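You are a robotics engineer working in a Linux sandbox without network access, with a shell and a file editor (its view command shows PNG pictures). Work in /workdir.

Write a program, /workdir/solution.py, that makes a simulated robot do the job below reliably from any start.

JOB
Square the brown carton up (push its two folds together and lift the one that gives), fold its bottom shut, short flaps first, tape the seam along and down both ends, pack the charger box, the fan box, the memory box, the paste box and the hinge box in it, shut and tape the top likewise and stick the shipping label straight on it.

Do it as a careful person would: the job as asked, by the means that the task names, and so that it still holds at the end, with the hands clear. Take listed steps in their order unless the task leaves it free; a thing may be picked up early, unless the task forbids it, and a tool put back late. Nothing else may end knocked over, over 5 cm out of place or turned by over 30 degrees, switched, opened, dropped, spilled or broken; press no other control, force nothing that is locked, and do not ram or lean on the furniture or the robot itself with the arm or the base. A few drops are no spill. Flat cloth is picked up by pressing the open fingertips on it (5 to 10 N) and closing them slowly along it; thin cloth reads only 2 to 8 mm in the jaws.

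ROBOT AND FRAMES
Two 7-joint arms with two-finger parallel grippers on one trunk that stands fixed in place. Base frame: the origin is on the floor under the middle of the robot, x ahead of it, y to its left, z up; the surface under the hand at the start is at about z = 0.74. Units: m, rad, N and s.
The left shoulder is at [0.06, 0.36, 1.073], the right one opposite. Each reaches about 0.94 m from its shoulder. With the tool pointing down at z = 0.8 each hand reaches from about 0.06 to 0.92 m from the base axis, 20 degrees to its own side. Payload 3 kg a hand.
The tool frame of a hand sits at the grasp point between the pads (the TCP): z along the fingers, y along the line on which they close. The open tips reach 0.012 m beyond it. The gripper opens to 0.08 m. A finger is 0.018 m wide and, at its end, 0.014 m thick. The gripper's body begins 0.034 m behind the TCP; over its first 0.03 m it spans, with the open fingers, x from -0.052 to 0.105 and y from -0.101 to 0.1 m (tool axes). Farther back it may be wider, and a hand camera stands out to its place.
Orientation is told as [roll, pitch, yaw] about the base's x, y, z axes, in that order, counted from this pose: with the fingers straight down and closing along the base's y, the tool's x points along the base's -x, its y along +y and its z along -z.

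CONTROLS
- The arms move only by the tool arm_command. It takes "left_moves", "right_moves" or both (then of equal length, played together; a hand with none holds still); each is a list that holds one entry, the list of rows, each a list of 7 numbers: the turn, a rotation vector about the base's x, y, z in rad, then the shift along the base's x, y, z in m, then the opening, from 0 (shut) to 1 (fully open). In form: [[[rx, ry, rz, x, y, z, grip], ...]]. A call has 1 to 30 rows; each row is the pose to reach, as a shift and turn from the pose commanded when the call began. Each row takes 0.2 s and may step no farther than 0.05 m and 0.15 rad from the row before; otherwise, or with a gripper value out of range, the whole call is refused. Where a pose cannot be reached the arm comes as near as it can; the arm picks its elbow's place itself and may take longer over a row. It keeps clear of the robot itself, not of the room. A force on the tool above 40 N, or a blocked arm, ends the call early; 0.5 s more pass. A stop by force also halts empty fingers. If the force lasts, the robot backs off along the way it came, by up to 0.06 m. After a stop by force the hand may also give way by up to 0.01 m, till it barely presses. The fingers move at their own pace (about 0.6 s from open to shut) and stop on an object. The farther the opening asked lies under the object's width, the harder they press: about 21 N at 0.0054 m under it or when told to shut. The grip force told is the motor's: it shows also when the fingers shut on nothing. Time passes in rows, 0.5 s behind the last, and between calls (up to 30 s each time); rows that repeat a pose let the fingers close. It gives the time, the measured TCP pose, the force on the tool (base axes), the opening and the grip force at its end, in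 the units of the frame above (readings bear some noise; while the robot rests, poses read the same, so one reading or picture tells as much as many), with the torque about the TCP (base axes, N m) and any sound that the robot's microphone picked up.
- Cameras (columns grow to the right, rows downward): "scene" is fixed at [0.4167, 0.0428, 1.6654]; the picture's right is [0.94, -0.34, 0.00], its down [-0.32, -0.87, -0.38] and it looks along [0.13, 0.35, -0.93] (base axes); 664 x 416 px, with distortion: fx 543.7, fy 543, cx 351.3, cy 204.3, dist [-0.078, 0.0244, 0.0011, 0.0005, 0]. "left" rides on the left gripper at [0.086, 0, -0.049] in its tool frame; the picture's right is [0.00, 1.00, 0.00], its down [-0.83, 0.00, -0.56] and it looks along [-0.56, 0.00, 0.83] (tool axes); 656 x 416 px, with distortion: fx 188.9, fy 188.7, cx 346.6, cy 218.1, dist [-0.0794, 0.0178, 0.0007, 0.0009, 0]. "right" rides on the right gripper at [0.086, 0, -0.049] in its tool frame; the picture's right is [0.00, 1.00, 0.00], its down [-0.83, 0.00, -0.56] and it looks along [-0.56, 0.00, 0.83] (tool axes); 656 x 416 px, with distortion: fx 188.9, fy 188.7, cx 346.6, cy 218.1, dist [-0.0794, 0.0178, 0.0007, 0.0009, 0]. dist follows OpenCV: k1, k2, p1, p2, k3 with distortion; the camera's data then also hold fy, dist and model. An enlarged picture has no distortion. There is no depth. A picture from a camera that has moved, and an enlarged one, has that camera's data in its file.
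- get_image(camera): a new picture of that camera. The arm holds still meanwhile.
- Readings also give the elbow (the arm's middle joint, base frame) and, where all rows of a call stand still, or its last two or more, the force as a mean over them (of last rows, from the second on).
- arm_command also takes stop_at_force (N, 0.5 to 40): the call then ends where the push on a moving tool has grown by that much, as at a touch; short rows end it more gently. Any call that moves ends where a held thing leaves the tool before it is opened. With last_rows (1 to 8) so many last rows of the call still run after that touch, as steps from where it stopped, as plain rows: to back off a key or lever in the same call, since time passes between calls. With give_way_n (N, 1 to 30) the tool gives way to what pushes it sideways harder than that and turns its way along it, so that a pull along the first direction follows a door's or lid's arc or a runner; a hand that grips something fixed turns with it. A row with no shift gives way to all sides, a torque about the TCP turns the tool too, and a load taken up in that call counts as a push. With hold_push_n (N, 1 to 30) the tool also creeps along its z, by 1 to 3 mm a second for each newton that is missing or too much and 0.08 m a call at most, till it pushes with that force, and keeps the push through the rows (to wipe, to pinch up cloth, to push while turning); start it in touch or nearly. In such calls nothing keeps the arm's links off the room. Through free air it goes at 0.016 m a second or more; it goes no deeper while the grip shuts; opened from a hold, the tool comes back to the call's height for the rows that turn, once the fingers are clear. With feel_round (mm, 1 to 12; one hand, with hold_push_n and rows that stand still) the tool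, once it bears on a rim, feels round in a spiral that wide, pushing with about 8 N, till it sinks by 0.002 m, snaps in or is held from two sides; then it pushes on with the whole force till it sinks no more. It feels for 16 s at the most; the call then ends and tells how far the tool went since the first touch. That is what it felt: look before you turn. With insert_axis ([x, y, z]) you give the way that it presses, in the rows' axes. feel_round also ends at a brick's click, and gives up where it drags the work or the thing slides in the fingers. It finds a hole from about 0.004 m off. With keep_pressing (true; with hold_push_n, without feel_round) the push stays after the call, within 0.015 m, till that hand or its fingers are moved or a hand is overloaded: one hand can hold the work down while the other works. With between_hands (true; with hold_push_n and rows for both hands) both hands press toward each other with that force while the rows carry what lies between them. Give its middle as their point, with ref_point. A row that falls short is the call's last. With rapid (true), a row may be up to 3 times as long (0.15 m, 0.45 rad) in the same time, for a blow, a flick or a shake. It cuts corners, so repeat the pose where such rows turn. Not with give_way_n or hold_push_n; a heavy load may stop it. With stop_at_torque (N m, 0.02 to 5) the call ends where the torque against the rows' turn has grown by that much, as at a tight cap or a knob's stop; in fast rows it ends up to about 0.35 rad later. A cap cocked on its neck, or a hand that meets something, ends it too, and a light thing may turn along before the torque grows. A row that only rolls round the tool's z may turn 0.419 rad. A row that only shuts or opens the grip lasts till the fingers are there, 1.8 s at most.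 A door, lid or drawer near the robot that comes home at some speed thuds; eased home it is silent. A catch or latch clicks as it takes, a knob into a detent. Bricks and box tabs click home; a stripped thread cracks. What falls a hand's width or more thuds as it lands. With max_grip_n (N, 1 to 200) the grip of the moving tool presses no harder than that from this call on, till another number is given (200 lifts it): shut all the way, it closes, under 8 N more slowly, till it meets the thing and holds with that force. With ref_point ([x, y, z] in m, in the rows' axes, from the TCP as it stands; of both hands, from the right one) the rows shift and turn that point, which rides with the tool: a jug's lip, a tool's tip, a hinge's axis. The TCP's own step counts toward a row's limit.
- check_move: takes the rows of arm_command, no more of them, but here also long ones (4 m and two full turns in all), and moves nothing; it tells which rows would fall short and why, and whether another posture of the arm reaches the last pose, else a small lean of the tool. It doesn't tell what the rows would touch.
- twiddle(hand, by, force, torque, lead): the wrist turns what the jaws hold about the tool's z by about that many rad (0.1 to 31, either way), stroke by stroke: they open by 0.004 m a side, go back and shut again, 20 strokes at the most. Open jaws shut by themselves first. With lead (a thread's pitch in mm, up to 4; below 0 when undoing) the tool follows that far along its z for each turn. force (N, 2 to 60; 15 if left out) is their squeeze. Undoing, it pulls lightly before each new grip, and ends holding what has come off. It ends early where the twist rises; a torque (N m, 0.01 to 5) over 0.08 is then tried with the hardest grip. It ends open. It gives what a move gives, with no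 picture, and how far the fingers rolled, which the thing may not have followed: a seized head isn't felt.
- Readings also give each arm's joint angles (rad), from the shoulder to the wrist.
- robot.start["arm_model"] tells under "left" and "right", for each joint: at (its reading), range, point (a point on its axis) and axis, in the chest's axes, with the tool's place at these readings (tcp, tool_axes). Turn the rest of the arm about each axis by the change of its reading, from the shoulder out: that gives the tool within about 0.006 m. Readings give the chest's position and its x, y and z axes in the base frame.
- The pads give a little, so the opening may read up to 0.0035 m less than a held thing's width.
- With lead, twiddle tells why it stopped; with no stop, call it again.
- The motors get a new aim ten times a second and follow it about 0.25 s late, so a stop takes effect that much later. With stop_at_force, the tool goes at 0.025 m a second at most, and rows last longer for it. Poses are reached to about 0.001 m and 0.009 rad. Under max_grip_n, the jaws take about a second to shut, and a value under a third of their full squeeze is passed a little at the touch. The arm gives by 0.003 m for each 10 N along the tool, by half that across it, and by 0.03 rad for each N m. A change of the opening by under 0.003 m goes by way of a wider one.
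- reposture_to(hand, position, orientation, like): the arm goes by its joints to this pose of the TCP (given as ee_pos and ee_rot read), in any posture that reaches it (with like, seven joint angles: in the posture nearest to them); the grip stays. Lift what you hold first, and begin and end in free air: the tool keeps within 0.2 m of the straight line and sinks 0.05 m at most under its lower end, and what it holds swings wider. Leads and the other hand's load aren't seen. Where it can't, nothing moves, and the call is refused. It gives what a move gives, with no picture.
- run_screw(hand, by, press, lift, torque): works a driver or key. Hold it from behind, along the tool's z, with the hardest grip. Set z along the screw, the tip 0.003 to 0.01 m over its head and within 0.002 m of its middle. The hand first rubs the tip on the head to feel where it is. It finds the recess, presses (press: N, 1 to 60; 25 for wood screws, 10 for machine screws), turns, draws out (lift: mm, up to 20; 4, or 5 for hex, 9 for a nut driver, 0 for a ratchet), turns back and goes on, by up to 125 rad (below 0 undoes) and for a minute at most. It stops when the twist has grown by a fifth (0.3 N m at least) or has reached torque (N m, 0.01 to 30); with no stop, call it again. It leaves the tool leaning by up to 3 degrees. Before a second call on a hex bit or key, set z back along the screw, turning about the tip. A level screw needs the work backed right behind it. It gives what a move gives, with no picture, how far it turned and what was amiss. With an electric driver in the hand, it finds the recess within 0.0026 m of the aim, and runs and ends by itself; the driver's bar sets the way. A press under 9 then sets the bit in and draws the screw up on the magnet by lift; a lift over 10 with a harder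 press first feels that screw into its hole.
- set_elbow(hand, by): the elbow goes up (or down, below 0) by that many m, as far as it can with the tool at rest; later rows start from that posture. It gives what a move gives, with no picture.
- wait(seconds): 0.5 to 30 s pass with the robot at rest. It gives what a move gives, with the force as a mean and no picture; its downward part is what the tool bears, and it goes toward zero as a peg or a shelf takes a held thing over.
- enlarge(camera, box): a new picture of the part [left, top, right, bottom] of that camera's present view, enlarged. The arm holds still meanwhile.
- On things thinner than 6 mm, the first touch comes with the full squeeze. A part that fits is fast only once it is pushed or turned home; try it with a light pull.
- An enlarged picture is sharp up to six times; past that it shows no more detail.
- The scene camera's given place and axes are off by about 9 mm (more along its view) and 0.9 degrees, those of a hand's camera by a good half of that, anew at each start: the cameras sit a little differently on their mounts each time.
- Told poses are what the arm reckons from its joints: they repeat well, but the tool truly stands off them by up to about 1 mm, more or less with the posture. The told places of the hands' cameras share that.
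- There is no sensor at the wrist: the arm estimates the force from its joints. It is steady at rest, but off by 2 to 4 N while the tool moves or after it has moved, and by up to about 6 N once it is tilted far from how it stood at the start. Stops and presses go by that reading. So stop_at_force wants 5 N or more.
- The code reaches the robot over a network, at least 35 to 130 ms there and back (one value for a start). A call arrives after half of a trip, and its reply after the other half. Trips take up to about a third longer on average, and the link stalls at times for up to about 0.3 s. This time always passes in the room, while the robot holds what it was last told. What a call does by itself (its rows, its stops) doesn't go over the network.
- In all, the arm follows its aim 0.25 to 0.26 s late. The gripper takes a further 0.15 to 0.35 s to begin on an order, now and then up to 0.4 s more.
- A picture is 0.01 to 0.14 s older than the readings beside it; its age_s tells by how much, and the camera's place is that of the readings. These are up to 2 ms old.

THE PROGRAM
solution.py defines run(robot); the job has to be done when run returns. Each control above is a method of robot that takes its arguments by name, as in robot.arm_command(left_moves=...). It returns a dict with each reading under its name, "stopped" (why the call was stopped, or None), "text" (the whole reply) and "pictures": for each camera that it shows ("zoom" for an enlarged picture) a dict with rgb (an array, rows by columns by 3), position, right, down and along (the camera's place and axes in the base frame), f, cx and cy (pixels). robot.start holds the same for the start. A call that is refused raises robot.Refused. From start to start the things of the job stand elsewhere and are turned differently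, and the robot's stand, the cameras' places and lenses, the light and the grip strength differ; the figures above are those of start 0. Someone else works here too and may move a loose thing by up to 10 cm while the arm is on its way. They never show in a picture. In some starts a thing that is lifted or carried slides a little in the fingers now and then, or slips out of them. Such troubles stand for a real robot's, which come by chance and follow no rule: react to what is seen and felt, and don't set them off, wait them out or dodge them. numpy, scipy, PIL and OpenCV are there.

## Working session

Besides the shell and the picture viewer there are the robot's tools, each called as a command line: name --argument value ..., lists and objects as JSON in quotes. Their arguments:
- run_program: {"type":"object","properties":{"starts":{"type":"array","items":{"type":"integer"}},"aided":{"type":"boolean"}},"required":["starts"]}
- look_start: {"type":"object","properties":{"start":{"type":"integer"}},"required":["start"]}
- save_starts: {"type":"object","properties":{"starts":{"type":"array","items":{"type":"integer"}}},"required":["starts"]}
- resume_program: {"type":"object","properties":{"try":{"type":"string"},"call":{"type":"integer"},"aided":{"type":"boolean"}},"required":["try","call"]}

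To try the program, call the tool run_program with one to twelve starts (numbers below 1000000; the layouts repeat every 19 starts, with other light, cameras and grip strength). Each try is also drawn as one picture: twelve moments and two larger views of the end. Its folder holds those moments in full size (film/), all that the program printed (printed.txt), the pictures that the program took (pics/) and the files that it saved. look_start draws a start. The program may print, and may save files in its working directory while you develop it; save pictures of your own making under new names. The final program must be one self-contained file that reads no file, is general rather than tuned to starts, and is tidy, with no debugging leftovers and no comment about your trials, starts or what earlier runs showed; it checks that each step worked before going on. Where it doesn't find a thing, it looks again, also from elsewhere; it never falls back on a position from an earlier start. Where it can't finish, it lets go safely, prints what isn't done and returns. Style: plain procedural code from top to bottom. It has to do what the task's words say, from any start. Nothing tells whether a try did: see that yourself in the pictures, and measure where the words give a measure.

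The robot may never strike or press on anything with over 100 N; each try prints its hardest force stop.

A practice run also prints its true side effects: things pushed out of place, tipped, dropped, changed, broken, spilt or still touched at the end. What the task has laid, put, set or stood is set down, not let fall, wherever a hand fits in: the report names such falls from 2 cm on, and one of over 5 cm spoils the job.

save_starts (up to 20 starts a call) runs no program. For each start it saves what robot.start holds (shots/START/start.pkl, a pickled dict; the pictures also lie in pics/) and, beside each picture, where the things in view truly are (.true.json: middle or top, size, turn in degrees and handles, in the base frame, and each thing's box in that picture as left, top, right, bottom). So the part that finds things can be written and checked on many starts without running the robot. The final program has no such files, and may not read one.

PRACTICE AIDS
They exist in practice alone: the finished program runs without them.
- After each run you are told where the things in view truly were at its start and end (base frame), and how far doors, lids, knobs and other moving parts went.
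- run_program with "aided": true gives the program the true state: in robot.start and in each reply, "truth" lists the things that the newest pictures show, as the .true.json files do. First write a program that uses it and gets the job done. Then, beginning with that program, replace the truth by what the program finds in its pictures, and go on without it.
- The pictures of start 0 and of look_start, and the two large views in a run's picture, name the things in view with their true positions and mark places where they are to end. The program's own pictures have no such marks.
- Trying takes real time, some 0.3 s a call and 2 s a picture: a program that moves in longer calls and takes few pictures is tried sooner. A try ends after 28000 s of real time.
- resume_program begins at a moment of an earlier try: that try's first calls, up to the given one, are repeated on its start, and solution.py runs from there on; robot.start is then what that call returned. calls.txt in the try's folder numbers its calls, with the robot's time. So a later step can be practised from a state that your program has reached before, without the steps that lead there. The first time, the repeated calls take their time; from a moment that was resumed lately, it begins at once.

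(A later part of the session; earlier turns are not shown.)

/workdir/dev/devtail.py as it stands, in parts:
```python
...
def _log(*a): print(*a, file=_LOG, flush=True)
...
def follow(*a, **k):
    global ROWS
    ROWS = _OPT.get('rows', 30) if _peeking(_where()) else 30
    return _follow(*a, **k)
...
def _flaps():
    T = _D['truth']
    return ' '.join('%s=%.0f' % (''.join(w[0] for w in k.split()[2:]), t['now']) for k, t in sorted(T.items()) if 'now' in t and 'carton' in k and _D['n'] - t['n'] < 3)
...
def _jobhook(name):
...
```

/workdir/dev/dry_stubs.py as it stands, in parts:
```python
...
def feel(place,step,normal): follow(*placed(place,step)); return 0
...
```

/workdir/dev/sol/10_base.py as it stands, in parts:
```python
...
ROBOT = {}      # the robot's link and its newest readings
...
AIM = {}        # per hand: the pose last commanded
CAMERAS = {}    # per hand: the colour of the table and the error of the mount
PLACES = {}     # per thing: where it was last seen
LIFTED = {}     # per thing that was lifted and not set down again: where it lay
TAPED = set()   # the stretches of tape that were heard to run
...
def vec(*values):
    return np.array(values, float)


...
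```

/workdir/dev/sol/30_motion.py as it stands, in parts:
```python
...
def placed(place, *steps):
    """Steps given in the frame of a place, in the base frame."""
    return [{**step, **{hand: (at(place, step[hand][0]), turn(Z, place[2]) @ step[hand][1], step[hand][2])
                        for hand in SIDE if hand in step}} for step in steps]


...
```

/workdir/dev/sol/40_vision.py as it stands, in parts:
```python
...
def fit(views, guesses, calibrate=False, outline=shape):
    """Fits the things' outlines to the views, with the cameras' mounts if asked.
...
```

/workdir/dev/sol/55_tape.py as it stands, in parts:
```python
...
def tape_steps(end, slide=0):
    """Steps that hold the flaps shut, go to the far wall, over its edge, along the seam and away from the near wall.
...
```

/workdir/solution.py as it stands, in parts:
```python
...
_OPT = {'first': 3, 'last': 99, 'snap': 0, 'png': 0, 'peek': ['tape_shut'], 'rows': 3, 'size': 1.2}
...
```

```bash
cd /workdir && cat dev/sol/70_label.py dev/sol/90_run.py; cat dev/build.py dev/devtail.py dev/dry_stubs.py dev/dry2.py
```

```text
# ---------------------------------------------------------------- the label

def label_pose(point, pitch, swing, side, opening):
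    """Jaws that lie in a plane pitched down along x, turned in it by swing, with their foremost corner at a point."""
    plane = turn(Y, pitch)
    reach = 0.009 * abs(sin(swing)) + TIP * cos(swing)
    return point - reach * plane[:, 0], plane @ turn(Z, swing) @ axes(X, side * Y), opening


def peel_path(pitch, swing, side):
    """Poses that take the label's overhanging end between the jaws, bend it up and lift it off the feeder."""
    bend = vec(-LABEL[0] / 6, 0, FEEDER[2])
    pinch = bend + 0.001 * Z - LABEL_GRIP * turn(Y, pitch)[:, 0]
    points = [(bend + (-0.044, 0, 0.13), 0.4), (bend + (-0.044, 0, 0.06), 0.4), (bend + (-0.044, 0, 0.004), 0.4),
              (bend - 0.019 * X, 0.4), (pinch, 0.4), (pinch, 0), (pinch + 0.18 * Z, 0)]
    return [placed(PLACES["label"], {"left": label_pose(point, pitch, swing, side, opening)})[0]["left"]
            for point, opening in points]


def lay_path(swing, side):
    """Poses that set the label's free end on the carton, roll it down and slide the jaws off it."""
    end = LABEL_SPOT + (LABEL[0] / 2, 0, 0.0005)
    keys = ((0.1, 53, 40, 0, 0), (0.02, 53, 40, 0, 0), (0, 53, 40, 0, 0), (0, 40, 42, 0, 0), (0, 30, 50, 0, 0),
            (0, 20, 58, 0, 0), (0, 10, 65, 0, 0), (0, 3, 70, 0, 0), (0, 3, 70, 0.12, 0), (0, 3, 70, 0.12, 0),
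            (0, 3, 70, 0.12, 0.03), (0.08, 3, 70, 0.12, 0.04))
    return [placed(PLACES["top"], {"left": label_pose(
        end + height * Z - LABEL[0] * 2 / 3 * turn(Y, slope)[:, 0] - (LABEL_GRIP + back) * turn(Y, pitch)[:, 0],
        pitch, swing, side, opening)})[0]["left"] for height, slope, pitch, opening, back in keys]


def plan_label():
    """The hand and the turn of it that suit both taking and laying the label best."""
    blocks = obstacles("label")
    turns = list(itertools.product(range(-60, 61, 20), (-1, 1)))
    plans = []
    for hand in SIDE:
        lay = postures(hand, [lay_path(*choice)[:8:2] for choice in turns], blocks)[0].min(1)
        for pitch in (30, 40, 50):
            paths = [peel_path(pitch, *choice) for choice in turns]
            peel = postures(hand, [path[::2] for path in paths], blocks)[0].min(1)
            for (swing, side), path, cost in zip(turns, paths, lay + peel):
                cost += 8 * lack(hand_room(path, blocks)[0].min(), 0.015) + 0.01 * abs(swing) + 0.1 * abs(pitch - 40)
                cost += 8 * lack(hand_room(lay_path(swing, side), blocks)[0].min(), 0.01)
                plans.append((cost, hand, pitch, swing, side))
    require(min(plans)[0] < 25, "no hand reaches the label")
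    return min(plans)[1:]


def take_label():
    """Peels the label off the feeder; gives the hand and how it is turned."""
    for _ in range(TRIES):
        hand, pitch, swing, side = plan_label()
        place = PLACES["label"]
        path = [{hand: pose, "speed": 0.08} for pose in peel_path(pitch, swing, side)]
        park(*[other for other in SIDE if other != hand])
        prepare(*path, but=["label"])
        follow(*path[:5])
        set_grip(0, hand)
        follow(dict(path[-1], speed=0.04))
        if shows([take_view(other) for other in SIDE if other != hand], "label", shape("label", place)) < 0.6:
            return hand, swing, side
        set_grip(0.4, hand)
        find("label")
    raise Trouble("the label does not come off the feeder")


def stick_label():
    views = find("top")
    if not locate("label", views + look(*LOOKS[1])):
        find("label")
    PLACES["feeder"] = PLACES["label"]
    hand, swing, side = take_label()
    path = [{hand: pose, "speed": 0.03} for pose in lay_path(swing, side)]
    prepare(*path, but=["label"])
    follow(*path)

    carton = PLACES["top"]
    PLACES["label"] = vec(*moved(carton, LABEL_SPOT)[:3], LABEL_SPOT[2])
    presses = placed(carton, *[{hand: fingertip(LABEL_SPOT + (x, 0, height), Z, DOWN, 0.3), "speed": speed}
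                               for x in (0.038, 0, -0.038) for height, speed in ((0.01, 0.1), (-0.003, 0.01), (0.012, 0.05))])
    above = {hand: shifted(presses[0][hand], 0.1 * Z)}
    prepare(above, *presses, but=["label"])
    follow(*presses, above)
    find("label")
    require(abs(wrap(PLACES["label"][2] - carton[2], 180)) < 5, "the label is not straight")


# ---------------------------------------------------------------- the job

def let_go():
    """Lowers what a hand still holds till it touches, opens the hands and lifts them clear."""
    call("wait", seconds=1)
    for hand in SIDE:
        try:
            AIM[hand] = (*pose_now(hand), AIM[hand][2])
            if AIM[hand][2] == 0 and ROBOT[hand + "_opening"] > 0.01:
                follow({hand: shifted(AIM[hand], (TABLE + 0.02 - AIM[hand][0][2]) * Z), "speed": 0.025}, stop_at_force=8)
            set_grip(min(ROBOT[hand + "_opening"] / 0.08 + 0.2, 1), hand)
            follow({hand: shifted(AIM[hand], np.clip(TABLE + 0.36 - AIM[hand][0][2], 0, 0.2) * Z), "speed": 0.1})
        except (Trouble, ROBOT["link"].Refused) as trouble:
            print(f"The {hand} hand could not get clear: {trouble}")


def succeeds(title, job, *arguments):
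    """Does a job, anew after each trouble; tells whether it worked."""
    for _ in range(TRIES + 1):
        try:
            job(*arguments)
            return True
        except (Trouble, ROBOT["link"].Refused) as trouble:
            print(f"Trouble in {title}: {trouble}.")
            let_go()
    return False


def run(robot):
    for state in (ROBOT, CAMERAS, PLACES, LIFTED, TAPED):
        state.clear()
    ROBOT.update(robot.start, link=robot, sounds="")
    for hand in SIDE:
        model_arm(hand, robot.start)
        AIM[hand] = (*pose_now(hand), 1.0)

    packing = [(f"packing the {name} box", pack, name) for name in PACKING]
    jobs = [("finding the things", survey), ("squaring the carton up", square_up),
            ("folding the bottom", fold_shut, "bottom"), ("taping the bottom", tape_shut, "bottom"),
            ("turning the carton over", open_for_packing), *packing,
            ("folding the top", fold_shut, "top"), ("taping the top", tape_shut, "top"),
            ("sticking the label on", stick_label)]
    for done, job in enumerate(jobs):
        if not succeeds(*job):
            print(f"Not done: {', '.join(title for title, *_ in jobs[done:])}.")
            return
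    print("The carton is packed, taped and labelled.")
"""build.py final | build.py [last=N] [snap=1] [resume=RUNDIR:JOB] [extra=file]"""
import sys,glob,pickle,base64,py_compile
src=''.join(open(f).read() for f in sorted(glob.glob('/workdir/dev/sol/*.py')))
if 'final' not in sys.argv:
    o=dict(a.split('=') for a in sys.argv[1:]); opt={'first':0,'last':int(o.get('last',99)),'snap':int(o.get('snap',1)),'png':int(o.get('png',0))}; state=''
    opt.update(peek=o.get('peek','').split(','),rows=int(o.get('rows',30)),size=float(o.get('size',.55)))
    if 'resume' in o:
        d,j=o['resume'].split(':'); d=glob.glob('/workdir/runs/'+d)[0]; D=pickle.load(open(d+'/dev.pkl','rb')); s=dict(D['states'][int(j)],start=D['start']); opt['first']=int(j)
        import json,numpy as np
        s['start'].setdefault('scene',{k:np.array(v) for k,v in json.load(open(d+'/pics/000_scene.json')).items()}) if 'scene' not in s['start'] else 0
        state=base64.b64encode(pickle.dumps(s)).decode(); print('resume',d,'call',s['n'],'t',s['ROBOT']['time_s'],open(d+'/calls.txt').read().splitlines()[s['n']-2:s['n']+1])
    src+='\n_OPT = %r\n_STATE = %r\n'%(opt,state)+(open(o['extra']).read() if 'extra' in o else '')+open('/workdir/dev/devtail.py').read()
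open('/workdir/solution.py','w').write(src); py_compile.compile('/workdir/solution.py',doraise=True); print(len(src.splitlines()),'lines')


# ================================================================ DEV TAIL
import sys as _sys, pickle as _pk, time as _time, copy as _copy, base64 as _b64, traceback as _tb
_LOG = open('log.txt', 'w'); _D = {'n': 0, 'job': -1, 'states': {}, 'views': [], 'truth': {}, 'finds': []}
_LOW = ('call', 'follow', 'travel', 'set_grip', '<listcomp>', '<lambda>', '<dictcomp>', 'run', '_w', '_m', '_where', '<genexpr>', '_job')
def _log(*a): print(*a, file=_LOG, flush=True)
def _f(v, k=1, d=0): return '(' + ','.join('%.*f' % (d, x * k) for x in v) + ')'
def _pl(p): return '(%.4f,%.4f' % tuple(p[:2]) + ''.join(',%.1f' % x for x in p[2:] if abs(x) > .1 or x == 0 or x == p[2]) + ')'
def _where():
    f = _sys._getframe(); st = []
    while f:
        if f.f_globals is globals() and f.f_code.co_name not in _LOW: st.append('%s:%d' % (f.f_code.co_name, f.f_lineno - f.f_code.co_firstlineno))
        f = f.f_back
    return st
class _Stop(BaseException): pass
class _Proxy:
    def __init__(s, robot): s._r = robot; s.Refused = robot.Refused; s.start = robot.start
    def __getattr__(s, name):
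        def _m(**kw):
            st = _where(); w = '<'.join(st[:3 if st and st[0].startswith(('prepare', 'take_view')) else 1])
            try: r = getattr(s._r, name)(**kw)
            except s.Refused as e:
                _log('  REFUSED', name, kw.get('hand', ''), w, str(e)[:300]); raise
            _D['n'] += 1
            for t in r.get('truth') or []: _D['truth'][t['name']] = dict(t, n=_D['n'])
            if name in ('get_image', 'enlarge'):
                p = next(iter(r['pictures'].values()))
                _D['views'].append({'n': _D['n'], 'camera': kw['camera'], 'where': w, 'truth': r.get('truth'), 'places': _copy.deepcopy(PLACES), 'cameras': _copy.deepcopy(CAMERAS),
                    'png': cv2.imencode('.png', np.asarray(p['rgb'], np.uint8))[1].tobytes() if _OPT.get('png') else None,
                    'pic': {k: v for k, v in p.items() if k != 'rgb'}, 'robot': {k: v for k, v in ROBOT.items() if k not in ('link', 'pictures', 'truth', 'text')}})
                p['n'] = _D['n']
                return r
            o = '#%d t%.0f %s %s' % (_D['n'], r['time_s'], {'arm_command': 'mv', 'reposture_to': 'rp'}.get(name, name), w)
            for h in SIDE:
                if h + '_moves' in kw or name == 'wait':
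                    e = np.array(r[h + '_ee_pos']) - AIM[h][0] - (kw[h + '_moves'][0][-1][3:6] if name != 'wait' else 0)
                    o += ' |%s e%s F%s o%.1f' % (h[0], _f(e, 1000), _f(r[h + '_force']), r[h + '_opening'] * 1000)
            if 'hand' in kw: o += ' %s q%s' % (kw['hand'][0], _f(r[kw['hand'] + '_joint angles'], 1, 1)) + ' dq%.2f' % np.abs(np.array(r[kw['hand'] + '_joint angles']) - kw.get('like', 0)).max()
            if r['stopped']: o += ' STOPPED ' + str(r['stopped'])[:200]
            for k in r:
                if not any(x in k for x in ('_ee_', '_force', 'torque', 'opening', 'joint', 'elbow', 'chest', 'truth', 'pictures', 'text', 'time_s', 'stopped', 'stops so', 'mean force', 'hardest press')): o += ' [%s: %s]' % (k, str(r[k])[:200])
            if _peeking(st) and 'right_moves' in kw: o += ' T' + _f(r['right_ft_torque'], 1, 1) + ' g%.0f' % r['right_grasp_force']
            _log(o)
            if _peeking(st) and not st[0].startswith('prepare'):
                ROBOT.update(r); _peek()
            return r
        return _m
def _peeking(st): return any(x.split(':')[0] in _OPT.get('peek', ()) for x in st[:1])
def _peek(size=None):
    c = _D['scene']; p = PLACES.get('bottom', PLACES.get('top', PLACES.get('flat'))); d = vec(p[0], p[1], .9) - c['position']; z = d @ c['along']; size = size or _OPT.get('size', .55)
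    u, v, w = c['cx'] + c['f'] * (d @ c['right']) / z, c['cy'] + c['f'] * (d @ c['down']) / z, c['f'] * size / z / 2
    try: ROBOT['link'].enlarge(camera='scene', box=[int(max(0, u - w)), int(max(0, v - .7 * w)), int(min(663, u + w)), int(min(415, v + .7 * w))])
    except ROBOT['link'].Refused: ROBOT['link'].get_image(camera='scene')
    T = {k: t for k, t in _D['truth'].items() if t['n'] == _D['n']}; o = '       peek'
    for k in ('brown carton inside', 'brown carton', 'brown carton back wall'):
        if k in T: t = T[k]; o += ' %s%s %s' % (k[13:], _f(t.get('top', t.get('centre')), 1000), t.get('yaw', '')); break
    if 'red tape gun' in T and AIM['right'][2] == 0:
        t = T['red tape gun']; p, R = pose_now('right'); o += ' gun in tool %s h%s' % (_f((t['centre'] - p) @ R, 1000), _f((t['handles'][0] - p) @ R, 1000))
    _log(o, _flaps())
_follow = follow
def follow(*a, **k):
    global ROWS
    ROWS = _OPT.get('rows', 30) if _peeking(_where()) else 30
    return _follow(*a, **k)
def _true(name):
    T = _D['truth']; k = {'gun': 'red tape gun', 'label': 'shipping label', 'leaflet': 'carton leaflet'}.get(name, name + ' box')
    if name in ('flat', 'bottom', 'top'):
        t = T.get('brown carton inside')
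        if not t: return None
        a = t['yaw'] + 90
        if name == 'flat': return vec(t['top'][0] + .04 * cos(a) + .075 * sin(a), t['top'][1] + .04 * sin(a) - .075 * cos(a), a), t['n']
        return vec(*t['top'][:2], t['yaw']), t['n']
    if k not in T: return None
    t = T[k]; p = vec(*t['centre'][:2], t['yaw'] + 90 * (name in ('label', 'leaflet')))
    return (moved(p, -.0965 * X) if name == 'leaflet' else p), t['n']
def _cmp(name):
    t = _true(name); p = PLACES[name]
    return '%s %s' % (name, _pl(p)) + ('' if t is None else ' ERR%s %.1f%s' % (_f(p[:2] - t[0][:2], 1000), wrap(p[2] - t[0][2], 90 if name == 'fan' else 180), '' if _D['n'] - t[1] < 8 else ' (old)'))
def _flaps():
    T = _D['truth']
    return ' '.join('%s=%.0f' % (''.join(w[0] for w in k.split()[2:]), t['now']) for k, t in sorted(T.items()) if 'now' in t and 'carton' in k and _D['n'] - t['n'] < 3)
def _hook(name, after):
    f = globals()[name]
    def _w(*a, **k):
        t = _time.process_time(); r = f(*a, **k); _log('   ', name, after(r, *a), '(cpu %.1f)' % (_time.process_time() - t)); return r
    globals()[name] = _w
def _fitted(r, views, guesses, *a):
    _D['finds'].append({'views': [v.get('n') for v in views], 'guesses': guesses, 'result': r})
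    return ' '.join('%s q%.0f' % (n, 100 * v[1]) for n, v in r.items())
def _brief(r): return str([_pl(x) if isinstance(x, np.ndarray) and x.ndim == 1 and len(x) > 2 else x for x in (r if isinstance(r, tuple) else [r])])[:160]
_hook('fit', _fitted)
_hook('locate', lambda r, name, *a: '%s %s %s' % (r, _cmp(name), _flaps() if name in HINGE else ''))
_hook('survey', lambda r: '\n      '.join([''] + [_cmp(n) for n in PLACES] + ['%s mount %s %s table %s' % (h, _f(c['mount'][:3], 1000), _f(c['mount'][3:], 1, 1), _f(c['table'], 1, 2)) for h, c in CAMERAS.items()]))
_hook('shows', lambda r, views, name, *a: '%s %.2f' % (name, r))
for _n in ('best_place', 'plan_squaring', 'plan_pick', 'plan_label'): _hook(_n, lambda r, *a: _brief(r))
def _save(): _pk.dump({k: _D[k] for k in ('states', 'views', 'finds', 'start')}, open('dev.pkl', 'wb'))
def _jobhook(name):
    f = globals()[name]
    def _job(*a):
        _D['job'] += 1; j = _D['job']
        if j < _OPT['first']: return
        if j == _OPT['first'] and _STATE:
            s = _pk.loads(_b64.b64decode(_STATE)); _D['n'] = s['n']
            for k in ('PLACES', 'CAMERAS', 'AIM', 'ROBOT'): globals()[k].update(s[k])
        _D['states'][j] = _copy.deepcopy({'n': _D['n'], 'PLACES': PLACES, 'CAMERAS': CAMERAS, 'AIM': AIM, 'ROBOT': {k: v for k, v in ROBOT.items() if k not in ('link', 'pictures', 'truth', 'text')}})
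        if j > _OPT['last']: raise _Stop
        _log('JOB', j, name, a, 'at call', _D['n']); f(*a)
        if _OPT.get('snap'): ROBOT['link'].get_image(camera='scene'); _log('    END', j, _flaps())
    globals()[name] = _job
for _n in ('survey', 'square_up', 'fold_shut', 'tape_shut', 'open_for_packing', 'pack', 'stick_label'): _jobhook(_n)
_run, _let_go = run, let_go
def let_go():
    _log('TROUBLE', '<'.join(f.name for f in _tb.extract_tb(_sys.exc_info()[2])[:1:-1]), str(_sys.exc_info()[1])[:150]); ROBOT['link'].get_image(camera='scene'); [ROBOT['link'].get_image(camera=h) for h in SIDE]; _let_go()
def run(robot):
    p = _Proxy(robot)
    if _STATE: p.start = _pk.loads(_b64.b64decode(_STATE))['start']
    _D['start'] = {k: v for k, v in p.start.items() if k not in ('pictures', 'truth', 'text')}
    _D['scene'] = _D['start']['scene'] = p.start.get('scene') or {k: np.array(v) for k, v in p.start['pictures']['scene'].items() if k != 'rgb'}
    try: _run(p); _log('RETURNED job', _D['job'])
    except _Stop: _log('STOPPED AS ASKED')
    except Exception: _log('CRASH', _tb.format_exc()[-1200:])
    finally: _save()
_bp=best_place; _ps=plan_squaring; _pl=plan_label; _pp=plan_pick; _o=[]
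def _rel(p): return '(%.3f,%.3f,%d)'%tuple(p-spot(0,0))
def best_place(*a): p=_bp(*a); _o.append(_rel(p)); return p
def plan_squaring(): p=_ps(); _o.append(_rel(p[0])+'%+d%+d'%tuple(p[1].values())); return p
def plan_pick(n,*a): p=_pp(n,*a); _o.append('%s:%s%d,%d,%d'%(n[0],p[0][0],*p[1][:3])); return p
def plan_label(): p=_pl(); print('  '+' '.join(_o[:5])); print('  '+' '.join(_o[5:])+' '+str(p)); return p
def feel(place,step,normal): follow(*placed(place,step)); return 0
import os as _os
if _os.environ.get('STOP'):
    def _stop(*a): print('  '+' '.join(_o)); raise SystemError
    globals()[_os.environ['STOP']]=_stop
"""dry run of dev/sol on layouts with stubbed perception: dry2.py 0,1,2 [v] [jobs substring]"""
import os; os.environ['OMP_NUM_THREADS']='1'; os.environ['OPENBLAS_NUM_THREADS']='1'
import sys,glob,pickle,time,inspect,traceback; sys.path.insert(0,'/workdir/dev')
import numpy as np
from truth import TRUTH
from multiprocessing import Pool
np.set_printoptions(precision=2,suppress=True,linewidth=220)
def source(): return ''.join(open(f).read() for f in sorted(glob.glob('/workdir/dev/sol/*.py')))
def load():
    import types; M=types.ModuleType('sol'); open('/tmp/sol.py','w').write(source()); exec(compile(source(),'/tmp/sol.py','exec'),M.__dict__); M.cv2.setNumThreads(1); return M
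LOW=('call','follow','prepare','travel','set_grip','<listcomp>','<lambda>','run')
class Fake:
    class Refused(Exception): pass
    def __init__(s,M,layout,verbose):
        s.M=M; s.start=pickle.load(open('/workdir/shots/%d/start.pkl'%layout,'rb')); s.verbose=verbose; s.t=0; s.n=0; s.W={}; s.out=[]
        s.q={h:np.array([s.start[h+'_joint angles']],float) for h in M.SIDE}; s.cmd={h:(np.array(s.start[h+'_ee_pos']),M.DOWN) for h in M.SIDE}; s.g={h:1. for h in M.SIDE}
    def where(s):
        f=sys._getframe(); st=[]
        while f:
            if f.f_code.co_filename=='/tmp/sol.py' and f.f_code.co_name not in LOW: st.append((f.f_code.co_name,f.f_locals,f.f_lineno))
            f=f.f_back
        return st
    def reply(s):
        M=s.M; r={'stopped':None,'time_s':s.t,'heard':'rip, snap' if not s.verbose else 'rip'}; st=s.where(); fn=st[0][0] if st else ''
        for h in s.q:
            p,R=s.cmd[h]; o=s.g[h]*.08
            if o==0: o={'move_carton':.003,'take_gun':.022,'run_tape':.022,'feel':.022,'put_gun_back':.022}.get(fn,M.PLACES[st[0][1]['name']][4] if fn in('pick','put_in') else 0)
            r.update({h+'_ee_pos':list(p),h+'_ee_rot':list(M.Rotation.from_matrix(R@M.DOWN).as_euler('xyz')),h+'_joint angles':list(s.q[h][0]),h+'_force':[0,8*M.SIDE[h],0],h+'_opening':o})
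        return r
    def check(s,tag=''):
        M=s.M; st=s.where(); key=(st[0][0]+':'+str(st[0][1].get('end',st[0][1].get('name',st[0][1].get('kind',''))))[:3]) if st else '-'
        if s.verbose: key+=':%d'%st[0][2]
        W=s.W.setdefault(key+tag,{})
        def put(k,v,lim):
            if v<lim and v<W.get(k,9): W[k]=v
        B={h:M.arm_balls(h,s.q[h])[0] for h in s.q}
        for h in B:
            a=M.ARMS[h]; m=np.minimum(s.q[h][0]-a['range'][:,0],a['range'][:,1]-s.q[h][0]); put(h[0]+'.q%d'%(m.argmin()+1),m.min(),.08)
            if 'table' not in M.PLACES: continue
            fixed=M.obstacles(*[n for n in M.PLACES if n!='table']); obs={'table':fixed[:1],'wall':fixed[1:2],'equip':fixed[2:]}
            for n in M.PLACES:
                if n not in('table','label') and not (n=='gun' and s.g['right']==0 and h=='right') and not(st and n==st[0][1].get('name')): obs[n]=M.obstacles(*[k for k in M.PLACES if k!=n])
            for n,b in obs.items():
                for part,sel in (('arm',(a['link']>0)&(a['link']<7)),('hand',a['link']==7)):
                    if part=='hand' and n in M.HINGE and not key.startswith(('pick','put_in','take_gun','look','park','put_gun','take_label')) and not tag: continue
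                    if n in('flat',*M.HINGE) and key.startswith(('stand_up','turn_over','move_c','draw_flat','push_f')) and not tag: continue
                    put('%s.%s/%s'%(h[0],part,n),float(M.clearance(B[h][sel],a['radius'][sel],b)),.012 if part=='arm' else .006)
            far,near=a['link']>=5,a['link']==0; put(h[0]+'.self',M.ball_gap(B[h][far],a['radius'][far],B[h][near],a['radius'][near]),.03)
        put('arms',M.ball_gap(B['left'],M.ARMS['left']['radius'],B['right'],M.ARMS['right']['radius']),.03)
    def arm_command(s,left_moves=None,right_moves=None,**kw):
        M=s.M; Rot=M.Rotation; s.n+=1; mv={h:np.array(m[0]) for h,m in (('left',left_moves),('right',right_moves)) if m}; base=dict(s.cmd)
        for h,m in mv.items():
            d=np.diff(np.vstack([np.zeros(6),m[:,:6]]),axis=0); Rs=Rot.from_rotvec(np.vstack([np.zeros(3),m[:,:3]]))
            assert not(len(m)>30 or np.linalg.norm(d[:,3:],axis=1).max()>.05 or (Rs[1:]*Rs[:-1].inv()).magnitude().max()>.15 or m[:,6].min()<0 or m[:,6].max()>1),'rows'
        N=len(next(iter(mv.values())))
        for i in range(N):
            for h,m in mv.items():
                p=base[h][0]+m[i,3:6]; R=Rot.from_rotvec(m[i,:3]).as_matrix()@base[h][1]; s.g[h]=m[i,6]
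                s.q[h],e=M.solve_joints(h,s.q[h],p,R,4); s.cmd[h]=(p,R)
                if e[0]>0.003: W=s.W.setdefault(s.where()[0][0]+' SHORT',{}); W[h]=max(W.get(h,0),e[0])
            if (N-1-i)%3==0: s.check()
            s.t+=.2
        s.t+=.7; return s.reply()
    def reposture_to(s,hand,position,orientation,like):
        M=s.M; s.n+=1; R=M.Rotation.from_euler('xyz',orientation).as_matrix()@M.DOWN; p=np.array(position); q0=s.q[hand]
        q,e=M.solve_joints(hand,np.array([like]),p,R,20)
        for k in np.linspace(0,1,8)[1:]: s.q[hand]=q0+(q-q0)*k; s.check('~')
        if s.verbose: s.out.append('   %s %s q %s'%(s.where()[0][0],hand,q[0]))
        s.cmd[hand]=(p,R); s.t+=1+abs(q-q0).max(); return s.reply()
    def wait(s,seconds): s.n+=1; s.t+=seconds; return s.reply()
def truth_places(M,layout):
    T=TRUTH[layout]; v=M.vec; P={'table':v(T['gun'][0]+.148,T['gun'][1]+.301,0)}
    P['leaflet']=M.moved(v(*T['leaflet']),(-.0965,0,0)) if 'leaflet' in T else P['table']+(.105,0,0)
    P.update(gun=v(*T['gun']),label=v(*T['label'],.075),feeder=v(*T['label'],.075),flat=v(*T['flat']))
    for n in M.BOXES: P[n]=v(*T[n],*M.BOXES[n])
    return P
def one(layout):
    M=load(); R=Fake(M,layout,'v' in sys.argv[2:]); t=time.time()
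    def survey():
        M.PLACES.update(truth_places(M,layout))
        for pose in M.LOOKS[1:]+M.LOOKS[:1]: M.look(*pose)
    M.survey=survey; M.take_view=lambda *a,**k:None; M.locate=lambda *a,**k:True; M.shows=lambda *a,**k:0; M.print=lambda *a:R.out.append(str(a[0])[:150])
    exec(open('/workdir/dev/dry_stubs.py').read(),M.__dict__)
    try: M.run(R)
    except SystemError: pass
    except Exception: R.out.append(traceback.format_exc()[-900:])
    o=['  %s: %s'%(k,' '.join('%s %.0f'%(n,v*1000) for n,v in W.items())) for k,W in R.W.items() if W and not any(x in k for x in os.environ.get('HIDE','@').split(','))]
    return '\n'.join(['== %d: %d calls, %.0f s sim, cpu %.0f'%(layout,R.n,R.t,time.time()-t)]+o+[x for x in R.out if 'The carton is packed' not in x])
if __name__=='__main__':
    L=range(19) if sys.argv[1]=='all' else [int(x) for x in sys.argv[1].split(',')]
    with Pool(2) as P: print('\n'.join(P.map(one,L,1)))
```

```bash
cd /workdir && python3 - <<'E'
import re
def sub(f,a,b):
    s=open(f).read(); assert s.count(a)==1,(f,a,s.count(a)); open(f,'w').write(s.replace(a,b))
sub('dev/dry_stubs.py',"def feel(place,step,normal): follow(*placed(place,step)); return 0",
"def feel_slide(end): follow(*placed(PLACES[end],tape_steps(end)[2][0])); return 0\ndef fit(views,guesses,*a,**k): return {n:(g,1) for n,g in guesses.items()}")
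sub('dev/dry2.py',"{'move_carton':.003,'take_gun':.022,'run_tape':.022,'feel':.022,'put_gun_back':.022}","{'move_carton':.003,**{k:.022 for k in ('take_gun','run_tape','stick_on_wall','lay_gun','tape_shut','turn_gun_over')}}")
sub('dev/dry2.py',"if n not in('table','label')","if n not in('table','label','packing')")
sub('dev/dry2.py',"'put_gun'","'lay_gun'")
sub('dev/dry2.py',"gun=v(*T['gun'])","gun=v(*T['gun'],0)")
sub('dev/devtail.py',"""def _jobhook(name):
    f = globals()[name]
    def _job(*a):
        _D['job'] += 1; j = _D['job']
        if j < _OPT['first']: return
        if j == _OPT['first'] and _STATE:
            s = _pk.loads(_b64.b64decode(_STATE)); _D['n'] = s['n']
            for k in ('PLACES', 'CAMERAS', 'AIM', 'ROBOT'): globals()[k].update(s[k])
        _D['states'][j] = _copy.deepcopy({'n': _D['n'], 'PLACES': PLACES, 'CAMERAS': CAMERAS, 'AIM': AIM, 'ROBOT': {k: v for k, v in ROBOT.items() if k not in ('link', 'pictures', 'truth', 'text')}})
        if j > _OPT['last']: raise _Stop
        _log('JOB', j, name, a, 'at call', _D['n']); f(*a)
        if _OPT.get('snap'): ROBOT['link'].get_image(camera='scene'); _log('    END', j, _flaps())
    globals()[name] = _job
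for _n in ('survey', 'square_up', 'fold_shut', 'tape_shut', 'open_for_packing', 'pack', 'stick_label'): _jobhook(_n)
""","""_succeeds = succeeds
def _job(title, f, *a):
    _D['job'] += 1; j = _D['job']
    if j < _OPT['first']: return True
    if j == _OPT['first'] and _STATE:
        s = _pk.loads(_b64.b64decode(_STATE)); _D['n'] = s['n']
        for k in ('PLACES', 'CAMERAS', 'AIM', 'ROBOT', 'LIFTED', 'TAPED'): globals()[k].update(s.get(k, {}))
        if len(PLACES.get('gun', ())) == 3: PLACES['gun'] = vec(*PLACES['gun'], 0)
        if '_patch' in globals(): _patch()
    _D['states'][j] = _copy.deepcopy({'n': _D['n'], 'PLACES': PLACES, 'CAMERAS': CAMERAS, 'AIM': AIM, 'LIFTED': LIFTED, 'TAPED': TAPED, 'ROBOT': {k: v for k, v in ROBOT.items() if k not in ('link', 'pictures', 'truth', 'text')}})
    if j > _OPT['last']: raise _Stop
    _log('JOB', j, f.__name__, a, 'at call', _D['n']); ok = _succeeds(title, f, *a)
    if _OPT.get('snap'): ROBOT['link'].get_image(camera='scene'); _log('    END', j, _flaps())
    return ok
succeeds = _job
""")
sub('dev/devtail.py',"'<genexpr>', '_job')","'<genexpr>', '_job', 'succeeds')")
sub('dev/devtail.py',"    if _STATE: p.start =","    _D['now'] = robot.start\n    if _STATE: p.start =")
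E
python3 dev/build.py final && time HIDE=look,~ python3 dev/dry2.py 0,5; cat dev/x_look.py dev/xl.sh dev/lg.sh
```

```text
1527 lines
== 0: 139 calls, 363 s sim, cpu 27
  take_gun:: r.hand/gun -7
  lay_gun:: r.hand/gun -8
  put_in:mem: l.hand/top 2
^^^^^^^^^^^^^^^^^^^^^^^^^^^^^^^^^^^^^^
           packing_step(hand, 0.009, 0.05, tilt, 12, 0))
           ^^^^^^^^^^^^^^^^^^^^^^^^^^^^^^^^^^^^^^^^^^^^^
  File "/tmp/sol.py", line 328, in follow
    reply = call("arm_command", **moves, **options)
  File "/tmp/sol.py", line 260, in call
    reply = getattr(ROBOT["link"], control)(**arguments)
  File "/workdir/dev/dry2.py", line 63, in arm_command
    s.t+=.7; return s.reply()
                    ~~~~~~~^^
  File "/workdir/dev/dry2.py", line 27, in reply
    if o==0: o={'move_carton':.003,**{k:.022 for k in ('take_gun','run_tape','stick_on_wall','lay_gun','tape_shut','turn_gun_over')}}.get(fn,M.PLACES[st[0][1]['name']][4] if fn in('pick','put_in') else 0)
                                                                                                                                             ~~~~~~~~^^^^^^^^^^^^^^^^^^
KeyError: 'memory'

== 5: 139 calls, 361 s sim, cpu 26
  stand_up:: l.q4 29 r.hand/gun -4
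  push_flaps:bot: l.q4 8
  push_flaps SHORT: left 4
  take_gun:: r.q7 9 r.hand/gun -7
  run_tape:bot: l.q4 13 r.q4 33
  stick_on_wall:bot: r.q4 47
  lay_gun:: r.hand/gun -8
  turn_over SHORT: left 74
  turn_over:: l.q4 0 l.arm/wall 7
  push_flaps:top: l.q4 69
  pick:mem: l.hand/top 4
  put_in:mem: l.hand/top 2
^^^^^^^^^^^^^^^^^^^^^^^^^^^^^^^^^^^^^^
           packing_step(hand, 0.009, 0.05, tilt, 12, 0))
           ^^^^^^^^^^^^^^^^^^^^^^^^^^^^^^^^^^^^^^^^^^^^^
  File "/tmp/sol.py", line 328, in follow
    reply = call("arm_command", **moves, **options)
  File "/tmp/sol.py", line 260, in call
    reply = getattr(ROBOT["link"], control)(**arguments)
  File "/workdir/dev/dry2.py", line 63, in arm_command
    s.t+=.7; return s.reply()
                    ~~~~~~~^^
  File "/workdir/dev/dry2.py", line 27, in reply
    if o==0: o={'move_carton':.003,**{k:.022 for k in ('take_gun','run_tape','stick_on_wall','lay_gun','tape_shut','turn_gun_over')}}.get(fn,M.PLACES[st[0][1]['name']][4] if fn in('pick','put_in') else 0)
                                                                                                                                             ~~~~~~~~^^^^^^^^^^^^^^^^^^
KeyError: 'memory'


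def inspect_ends(end):
    place = PLACES[end]; top = HINGE[end]['long']
    park('left')
    for side, x, y, yaw in ((-1, -.13, 0, 0), (1, .125, -.07, 150)):
        p = at(place, (x, y, 0))
        try:
            prepare({'right': look_pose(-1, p[0], p[1], top + .12, yaw)}); follow({'right': look_pose(-1, p[0], p[1], top + .035, yaw)})
            v = take_view('right'); u = project(v, at(place, (side * .11, 0, top - .035)))
            ROBOT['link'].enlarge(camera='right', box=[int(u[0] - 96), int(u[1] - 60), int(u[0] + 96), int(u[1] + 60)])
            follow({'right': look_pose(-1, p[0], p[1], top + .12, yaw)})
        except Trouble as t: _log('inspect', t)
    follow({'right': look_pose(-1, place[0], place[1] - .15, .35, 90)})
#!/bin/bash
d=$(ls -d /workdir/runs/*/ | tail -1); date +%T; echo $d; rm -f /workdir/v/a.png
grep -vE "prepare|inspect_ends|put_gun_back.*o[0-9.]*$" $d/log.txt | sed 's/ T(.*g2.//; s/^#[0-9]* t[0-9]* mv go:1 |r e([^)]*) F([^)]*)//' | cut -c1-150 | awk '/^        /{print; next} {printf "%s ", $0}' | tr -s ' ' | cut -c1-200; python3 /workdir/dev/tab.py $(basename $d)
#!/bin/bash
# lg.sh RUNGLOB JOB [JOBEND] : log of a job without routine lines
for d in /workdir/runs/$1; do echo "== $(basename $d)"; awk -v a="JOB $2 " -v b="JOB $((${3:-$2}+1)) " 'index($0,a)==1{p=1} index($0,b)==1{p=0} p' $d/log.txt | grep -vE "^    fit |^JOB" | awk '/STOPPED|REFUSED|\[/ || !/prepare:[0-9]+<look|mv prepare/' | sed -e 's/(cpu [0-9.]*)//' -e 's/(the readings are.*measured one//' -e 's/-0\([,)]\)/0\1/g' -e 's/e(0,0,0) //g' -e 's/prepare:[0-9]*<//' | cut -c1-${W:-200} | head -${N:-200}; done/tmp/sol.py:260: UserWarning: Gimbal lock detected. Setting third angle to zero since it is not possible to uniquely determine all angles.
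  reply = getattr(ROBOT["link"], control)(**arguments)

real	0m27.175s
user	0m52.255s
sys	0m1.229s
```

```bash
cd /workdir && python3 - <<'E'
def sub(f,a,b):
    s=open(f).read(); assert s.count(a)==1,(f,a,s.count(a)); open(f,'w').write(s.replace(a,b))
sub('dev/dry2.py',"if fn in('pick','put_in') else 0","if fn in('pick','put_in') and st[0][1]['name'] in M.PLACES else 0")
sub('dev/dry2.py',"import numpy as np\n","import numpy as np, warnings; warnings.simplefilter('ignore')\n")
E
time HIDE=look,~ python3 dev/dry2.py all | grep -vE "(take|lay)_gun:: r.hand/gun -[78]$" | cut -c1-170
```

```text
== 0: 294 calls, 712 s sim, cpu 42
  put_in:mem: l.hand/top -5
  put_in:pas: l.hand/top 2
  put_in:cha: l.hand/top 6
  put_in:fan: l.hand/top -3
  take_label:: l.q5 54
  (0.050,-0.060,-12)-1+1 (0.140,-0.025,12) (0.085,-0.055,0) (0.085,-0.030,90) m:l180,8,0
  p:l225,8,0 c:l0,8,0 f:l90,8,0 h:l0,8,0 (0.140,-0.060,12) ('left', 50, 0, -1)
== 1: 294 calls, 703 s sim, cpu 42
  put_in:mem: l.hand/top -5
  put_in:pas: l.hand/top 2
  put_in:cha: l.hand/top 6
  put_in:fan: l.hand/top -3
  (0.050,-0.060,-12)+1+1 (0.115,-0.025,12) (0.085,-0.030,0) (0.085,-0.030,90) m:l180,8,0
  p:l45,8,0 c:l180,8,0 f:l0,8,0 h:r0,8,0 (0.170,-0.060,12) ('left', 40, 40, 1)
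== 2: 294 calls, 707 s sim, cpu 46
  stand_up:: l.q4 65
  put_in:mem: l.hand/top -5
  put_in:pas: l.hand/top 2
  put_in:fan: l.hand/top -3
  take_label:: l.q4 75
  (0.050,-0.040,0)+1+1 (0.115,-0.025,12) (0.085,-0.030,0) (0.085,-0.030,90) m:l180,8,0
  p:l330,8,0 c:l210,44,-10 f:l270,8,0 h:r0,8,0 (0.170,-0.060,12) ('left', 50, 20, -1)
== 3: 294 calls, 701 s sim, cpu 47
  put_in:mem: l.hand/top -5
  put_in:pas: l.hand/top 2
  put_in:cha: l.hand/top 6
  put_in:fan: l.hand/top -3
  (0.050,-0.040,0)+1+1 (0.115,-0.025,12) (0.085,-0.030,0) (0.085,-0.030,90) m:l180,8,0
  p:l0,8,0 c:l180,8,0 f:l0,8,0 h:r0,44,0 (0.140,-0.060,12) ('left', 40, 40, 1)
== 4: 294 calls, 703 s sim, cpu 45
  put_in:mem: l.hand/top -5
  put_in:pas: l.hand/top 2
  put_in:fan: l.hand/top -3
  (0.050,-0.040,0)+1+1 (0.115,-0.025,12) (0.085,-0.030,0) (0.085,-0.030,90) m:l150,8,0
  p:l180,8,0 c:l330,-4,-10 f:l0,8,0 h:l180,8,0 (0.140,-0.060,12) ('left', 40, 40, 1)
== 5: 294 calls, 708 s sim, cpu 45
  stand_up:: l.q4 29 r.hand/gun -4
  push_flaps:bot: l.q4 8
  push_flaps SHORT: left 4
  take_gun:: r.q7 9 r.hand/gun -7
  run_tape:bot: l.q4 13 r.q4 33
  stick_on_wall:bot: r.q4 47
  turn_over SHORT: left 74
  turn_over:: l.q4 0 l.arm/wall 7
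  push_flaps:top: l.q4 44
  pick:mem: l.hand/top 4
  put_in:mem: l.hand/top -5
  put_in:pas: l.hand/top 5
  put_in:cha: l.hand/top 6
  put_in:fan: l.hand/top -3
  (0.110,-0.040,0)-1+1 (0.140,-0.025,24) (0.120,-0.055,0) (0.120,-0.030,90) m:l150,32,0
  p:l225,-4,0 c:l195,8,0 f:l180,8,0 h:l180,8,0 (0.200,-0.025,24) ('right', 50, 40, 1)
== 6: 294 calls, 715 s sim, cpu 50
  stand_up:: l.q4 65 l.q7 71
  put_in:mem: l.hand/top -5
  put_in:pas: l.hand/top 2
  put_in:cha: l.hand/top 6
  put_in:fan: l.hand/top -3
  (0.050,-0.040,0)-1+1 (0.115,-0.025,12) (0.085,-0.030,0) (0.085,-0.030,90) m:l180,8,0
  p:l315,8,0 c:l180,8,0 f:l0,8,0 h:r180,8,0 (0.170,-0.060,12) ('right', 50, 40, 1)
== 7: 295 calls, 711 s sim, cpu 50
  put_in:mem: l.hand/top -5
  put_in:pas: l.hand/top 5
  put_in:cha: l.hand/top 5
  put_in:fan: l.hand/top -3
  take_label:: arms 26
  (0.050,-0.060,-12)-1+1 (0.115,-0.025,12) (0.085,-0.055,0) (0.085,-0.030,90) m:l180,8,0
  p:l225,-4,0 c:l0,20,0 f:l0,8,0 h:l150,20,0 (0.170,-0.060,24) ('right', 50, 40, 1)
== 8: 294 calls, 704 s sim, cpu 47
  put_in:mem: l.hand/top -5
  put_in:pas: l.hand/top 2
  put_in:cha: l.hand/top 6
  put_in:fan: l.hand/top -3
  (0.080,0.000,0)+1+1 (0.115,-0.025,12) (0.085,-0.030,0) (0.085,-0.030,90) m:l0,8,0
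  p:l0,8,0 c:l0,8,0 f:l180,8,0 h:r0,8,0 (0.170,-0.060,12) ('left', 40, 40, -1)
== 9: 294 calls, 699 s sim, cpu 47
  put_in:mem: l.hand/top -5
  put_in:pas: l.hand/top 2
  put_in:cha: l.hand/top 6
  put_in:fan: l.hand/top -3
  (0.080,0.000,0)+1+1 (0.115,-0.025,24) (0.085,-0.030,0) (0.085,-0.030,90) m:l0,8,0
  p:l0,8,0 c:l150,32,0 f:l90,8,0 h:l180,8,0 (0.140,-0.060,24) ('left', 40, 40, 1)
== 10: 294 calls, 711 s sim, cpu 48
  stand_up:: l.q4 65 l.q7 71
  put_in:mem: l.hand/top -5
  put_in:pas: l.hand/top 2
  put_in:cha: l.hand/top 6
  put_in:fan: l.hand/top -3
  (0.050,-0.040,0)-1+1 (0.115,-0.025,12) (0.085,-0.030,0) (0.085,-0.030,90) m:l180,8,0
  p:l45,8,0 c:l0,8,0 f:l90,8,0 h:l180,8,0 (0.170,-0.060,12) ('right', 40, 40, 1)
== 11: 294 calls, 704 s sim, cpu 47
  put_in:mem: l.hand/top -5
  put_in:pas: l.hand/top 2
  put_in:cha: l.hand/top 5
  put_in:fan: l.hand/top -3
  (0.050,-0.040,0)+1+1 (0.115,-0.025,12) (0.085,-0.055,0) (0.085,-0.030,90) m:l30,-4,0
  p:l0,8,0 c:l30,20,0 f:l0,8,0 h:l0,8,0 (0.115,-0.100,12) ('left', 50, 20, -1)
== 12: 294 calls, 708 s sim, cpu 46
  stand_up:: l.q4 50
  push_flaps:bot: l.q4 80
  run_tape:bot: l.q4 63
  turn_over SHORT: left 28
  turn_over:: l.q4 0
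  put_in:mem: l.hand/top -5
  put_in:pas: l.hand/top 2
  put_in:cha: l.hand/top 6
  put_in:fan: l.hand/top -3
  (0.080,-0.080,-12)-1+1 (0.115,-0.025,24) (0.100,-0.055,0) (0.120,-0.030,90) m:l210,44,0
  p:l180,8,0 c:l345,8,0 f:l90,8,0 h:r0,-4,0 (0.170,-0.060,24) ('right', 40, 40, 1)
== 13: 295 calls, 703 s sim, cpu 46
  put_in:mem: l.hand/top -5
  put_in:pas: l.hand/top 5
  put_in:cha: l.hand/top 6
  put_in:fan: l.hand/top -3
  (0.050,-0.080,-12)+1+1 (0.115,-0.025,12) (0.085,-0.030,0) (0.085,-0.030,90) m:l30,8,0
  p:l0,-4,0 c:l0,8,0 f:l0,8,0 h:l180,8,0 (0.170,-0.060,24) ('right', 40, 40, 1)
== 14: 294 calls, 702 s sim, cpu 47
  put_in:mem: l.hand/top -5
  put_in:pas: l.hand/top 2
  put_in:cha: l.hand/top 6
  put_in:fan: l.hand/top -3
  (0.050,-0.060,-12)+1+1 (0.115,-0.025,24) (0.085,-0.030,0) (0.085,-0.030,90) m:l180,8,0
  p:l0,8,0 c:l15,8,0 f:l90,8,0 h:l180,8,0 (0.140,-0.060,24) ('left', 40, 40, 1)
== 15: 294 calls, 701 s sim, cpu 47
  put_in:mem: l.hand/top -5
  put_in:pas: l.hand/top 2
  put_in:cha: l.hand/top 6
  put_in:fan: l.hand/top -3
  (0.050,-0.040,-12)+1+1 (0.115,-0.025,12) (0.085,-0.030,0) (0.085,-0.030,90) m:l180,8,0
  p:l0,8,0 c:l180,8,0 f:l90,8,0 h:l210,8,0 (0.170,-0.060,24) ('left', 40, 20, 1)
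== 16: 294 calls, 710 s sim, cpu 48
  stand_up:: l.q4 53
  turn_over:: l.q4 32
  put_in:mem: l.hand/top -5
  put_in:pas: l.hand/top 5
  put_in:cha: l.hand/top 6
  put_in:fan: l.hand/top -3
  take_label:: l.q4 67
  (0.080,-0.040,-12)-1+1 (0.140,-0.025,24) (0.100,-0.030,0) (0.120,-0.030,90) m:l165,20,0
  p:l180,-4,0 c:l180,8,0 f:l75,8,0 h:r180,8,0 (0.170,-0.060,24) ('left', 40, 40, 1)
== 17: 294 calls, 707 s sim, cpu 50
  push_flaps SHORT: left 19
  put_in:mem: l.hand/top -5
  put_in:pas: l.hand/top 5
  put_in:cha: l.hand/top 5
  put_in:fan: l.hand/top -3
  (0.050,-0.040,0)+1+1 (0.140,-0.060,0) (0.085,-0.055,0) (0.085,-0.030,90) m:l180,-4,0
  p:l0,-4,0 c:l210,20,0 f:l0,8,0 h:r210,20,-10 (0.115,-0.060,12) ('left', 40, 40, 1)
== 18: 294 calls, 704 s sim, cpu 48
  put_in:mem: l.hand/top -5
  put_in:pas: l.hand/top 5
  put_in:cha: l.hand/top 6
  (0.080,0.000,0)+1+1 (0.115,-0.025,12) (0.085,-0.030,0) (0.085,-0.030,90) m:l330,20,0
  p:l180,-4,0 c:l0,8,0 f:l0,20,0 h:r0,8,0 (0.170,-0.060,12) ('left', 40, 40, 1)
real	7m46.526s
user	14m27.848s
sys	0m11.155s
```

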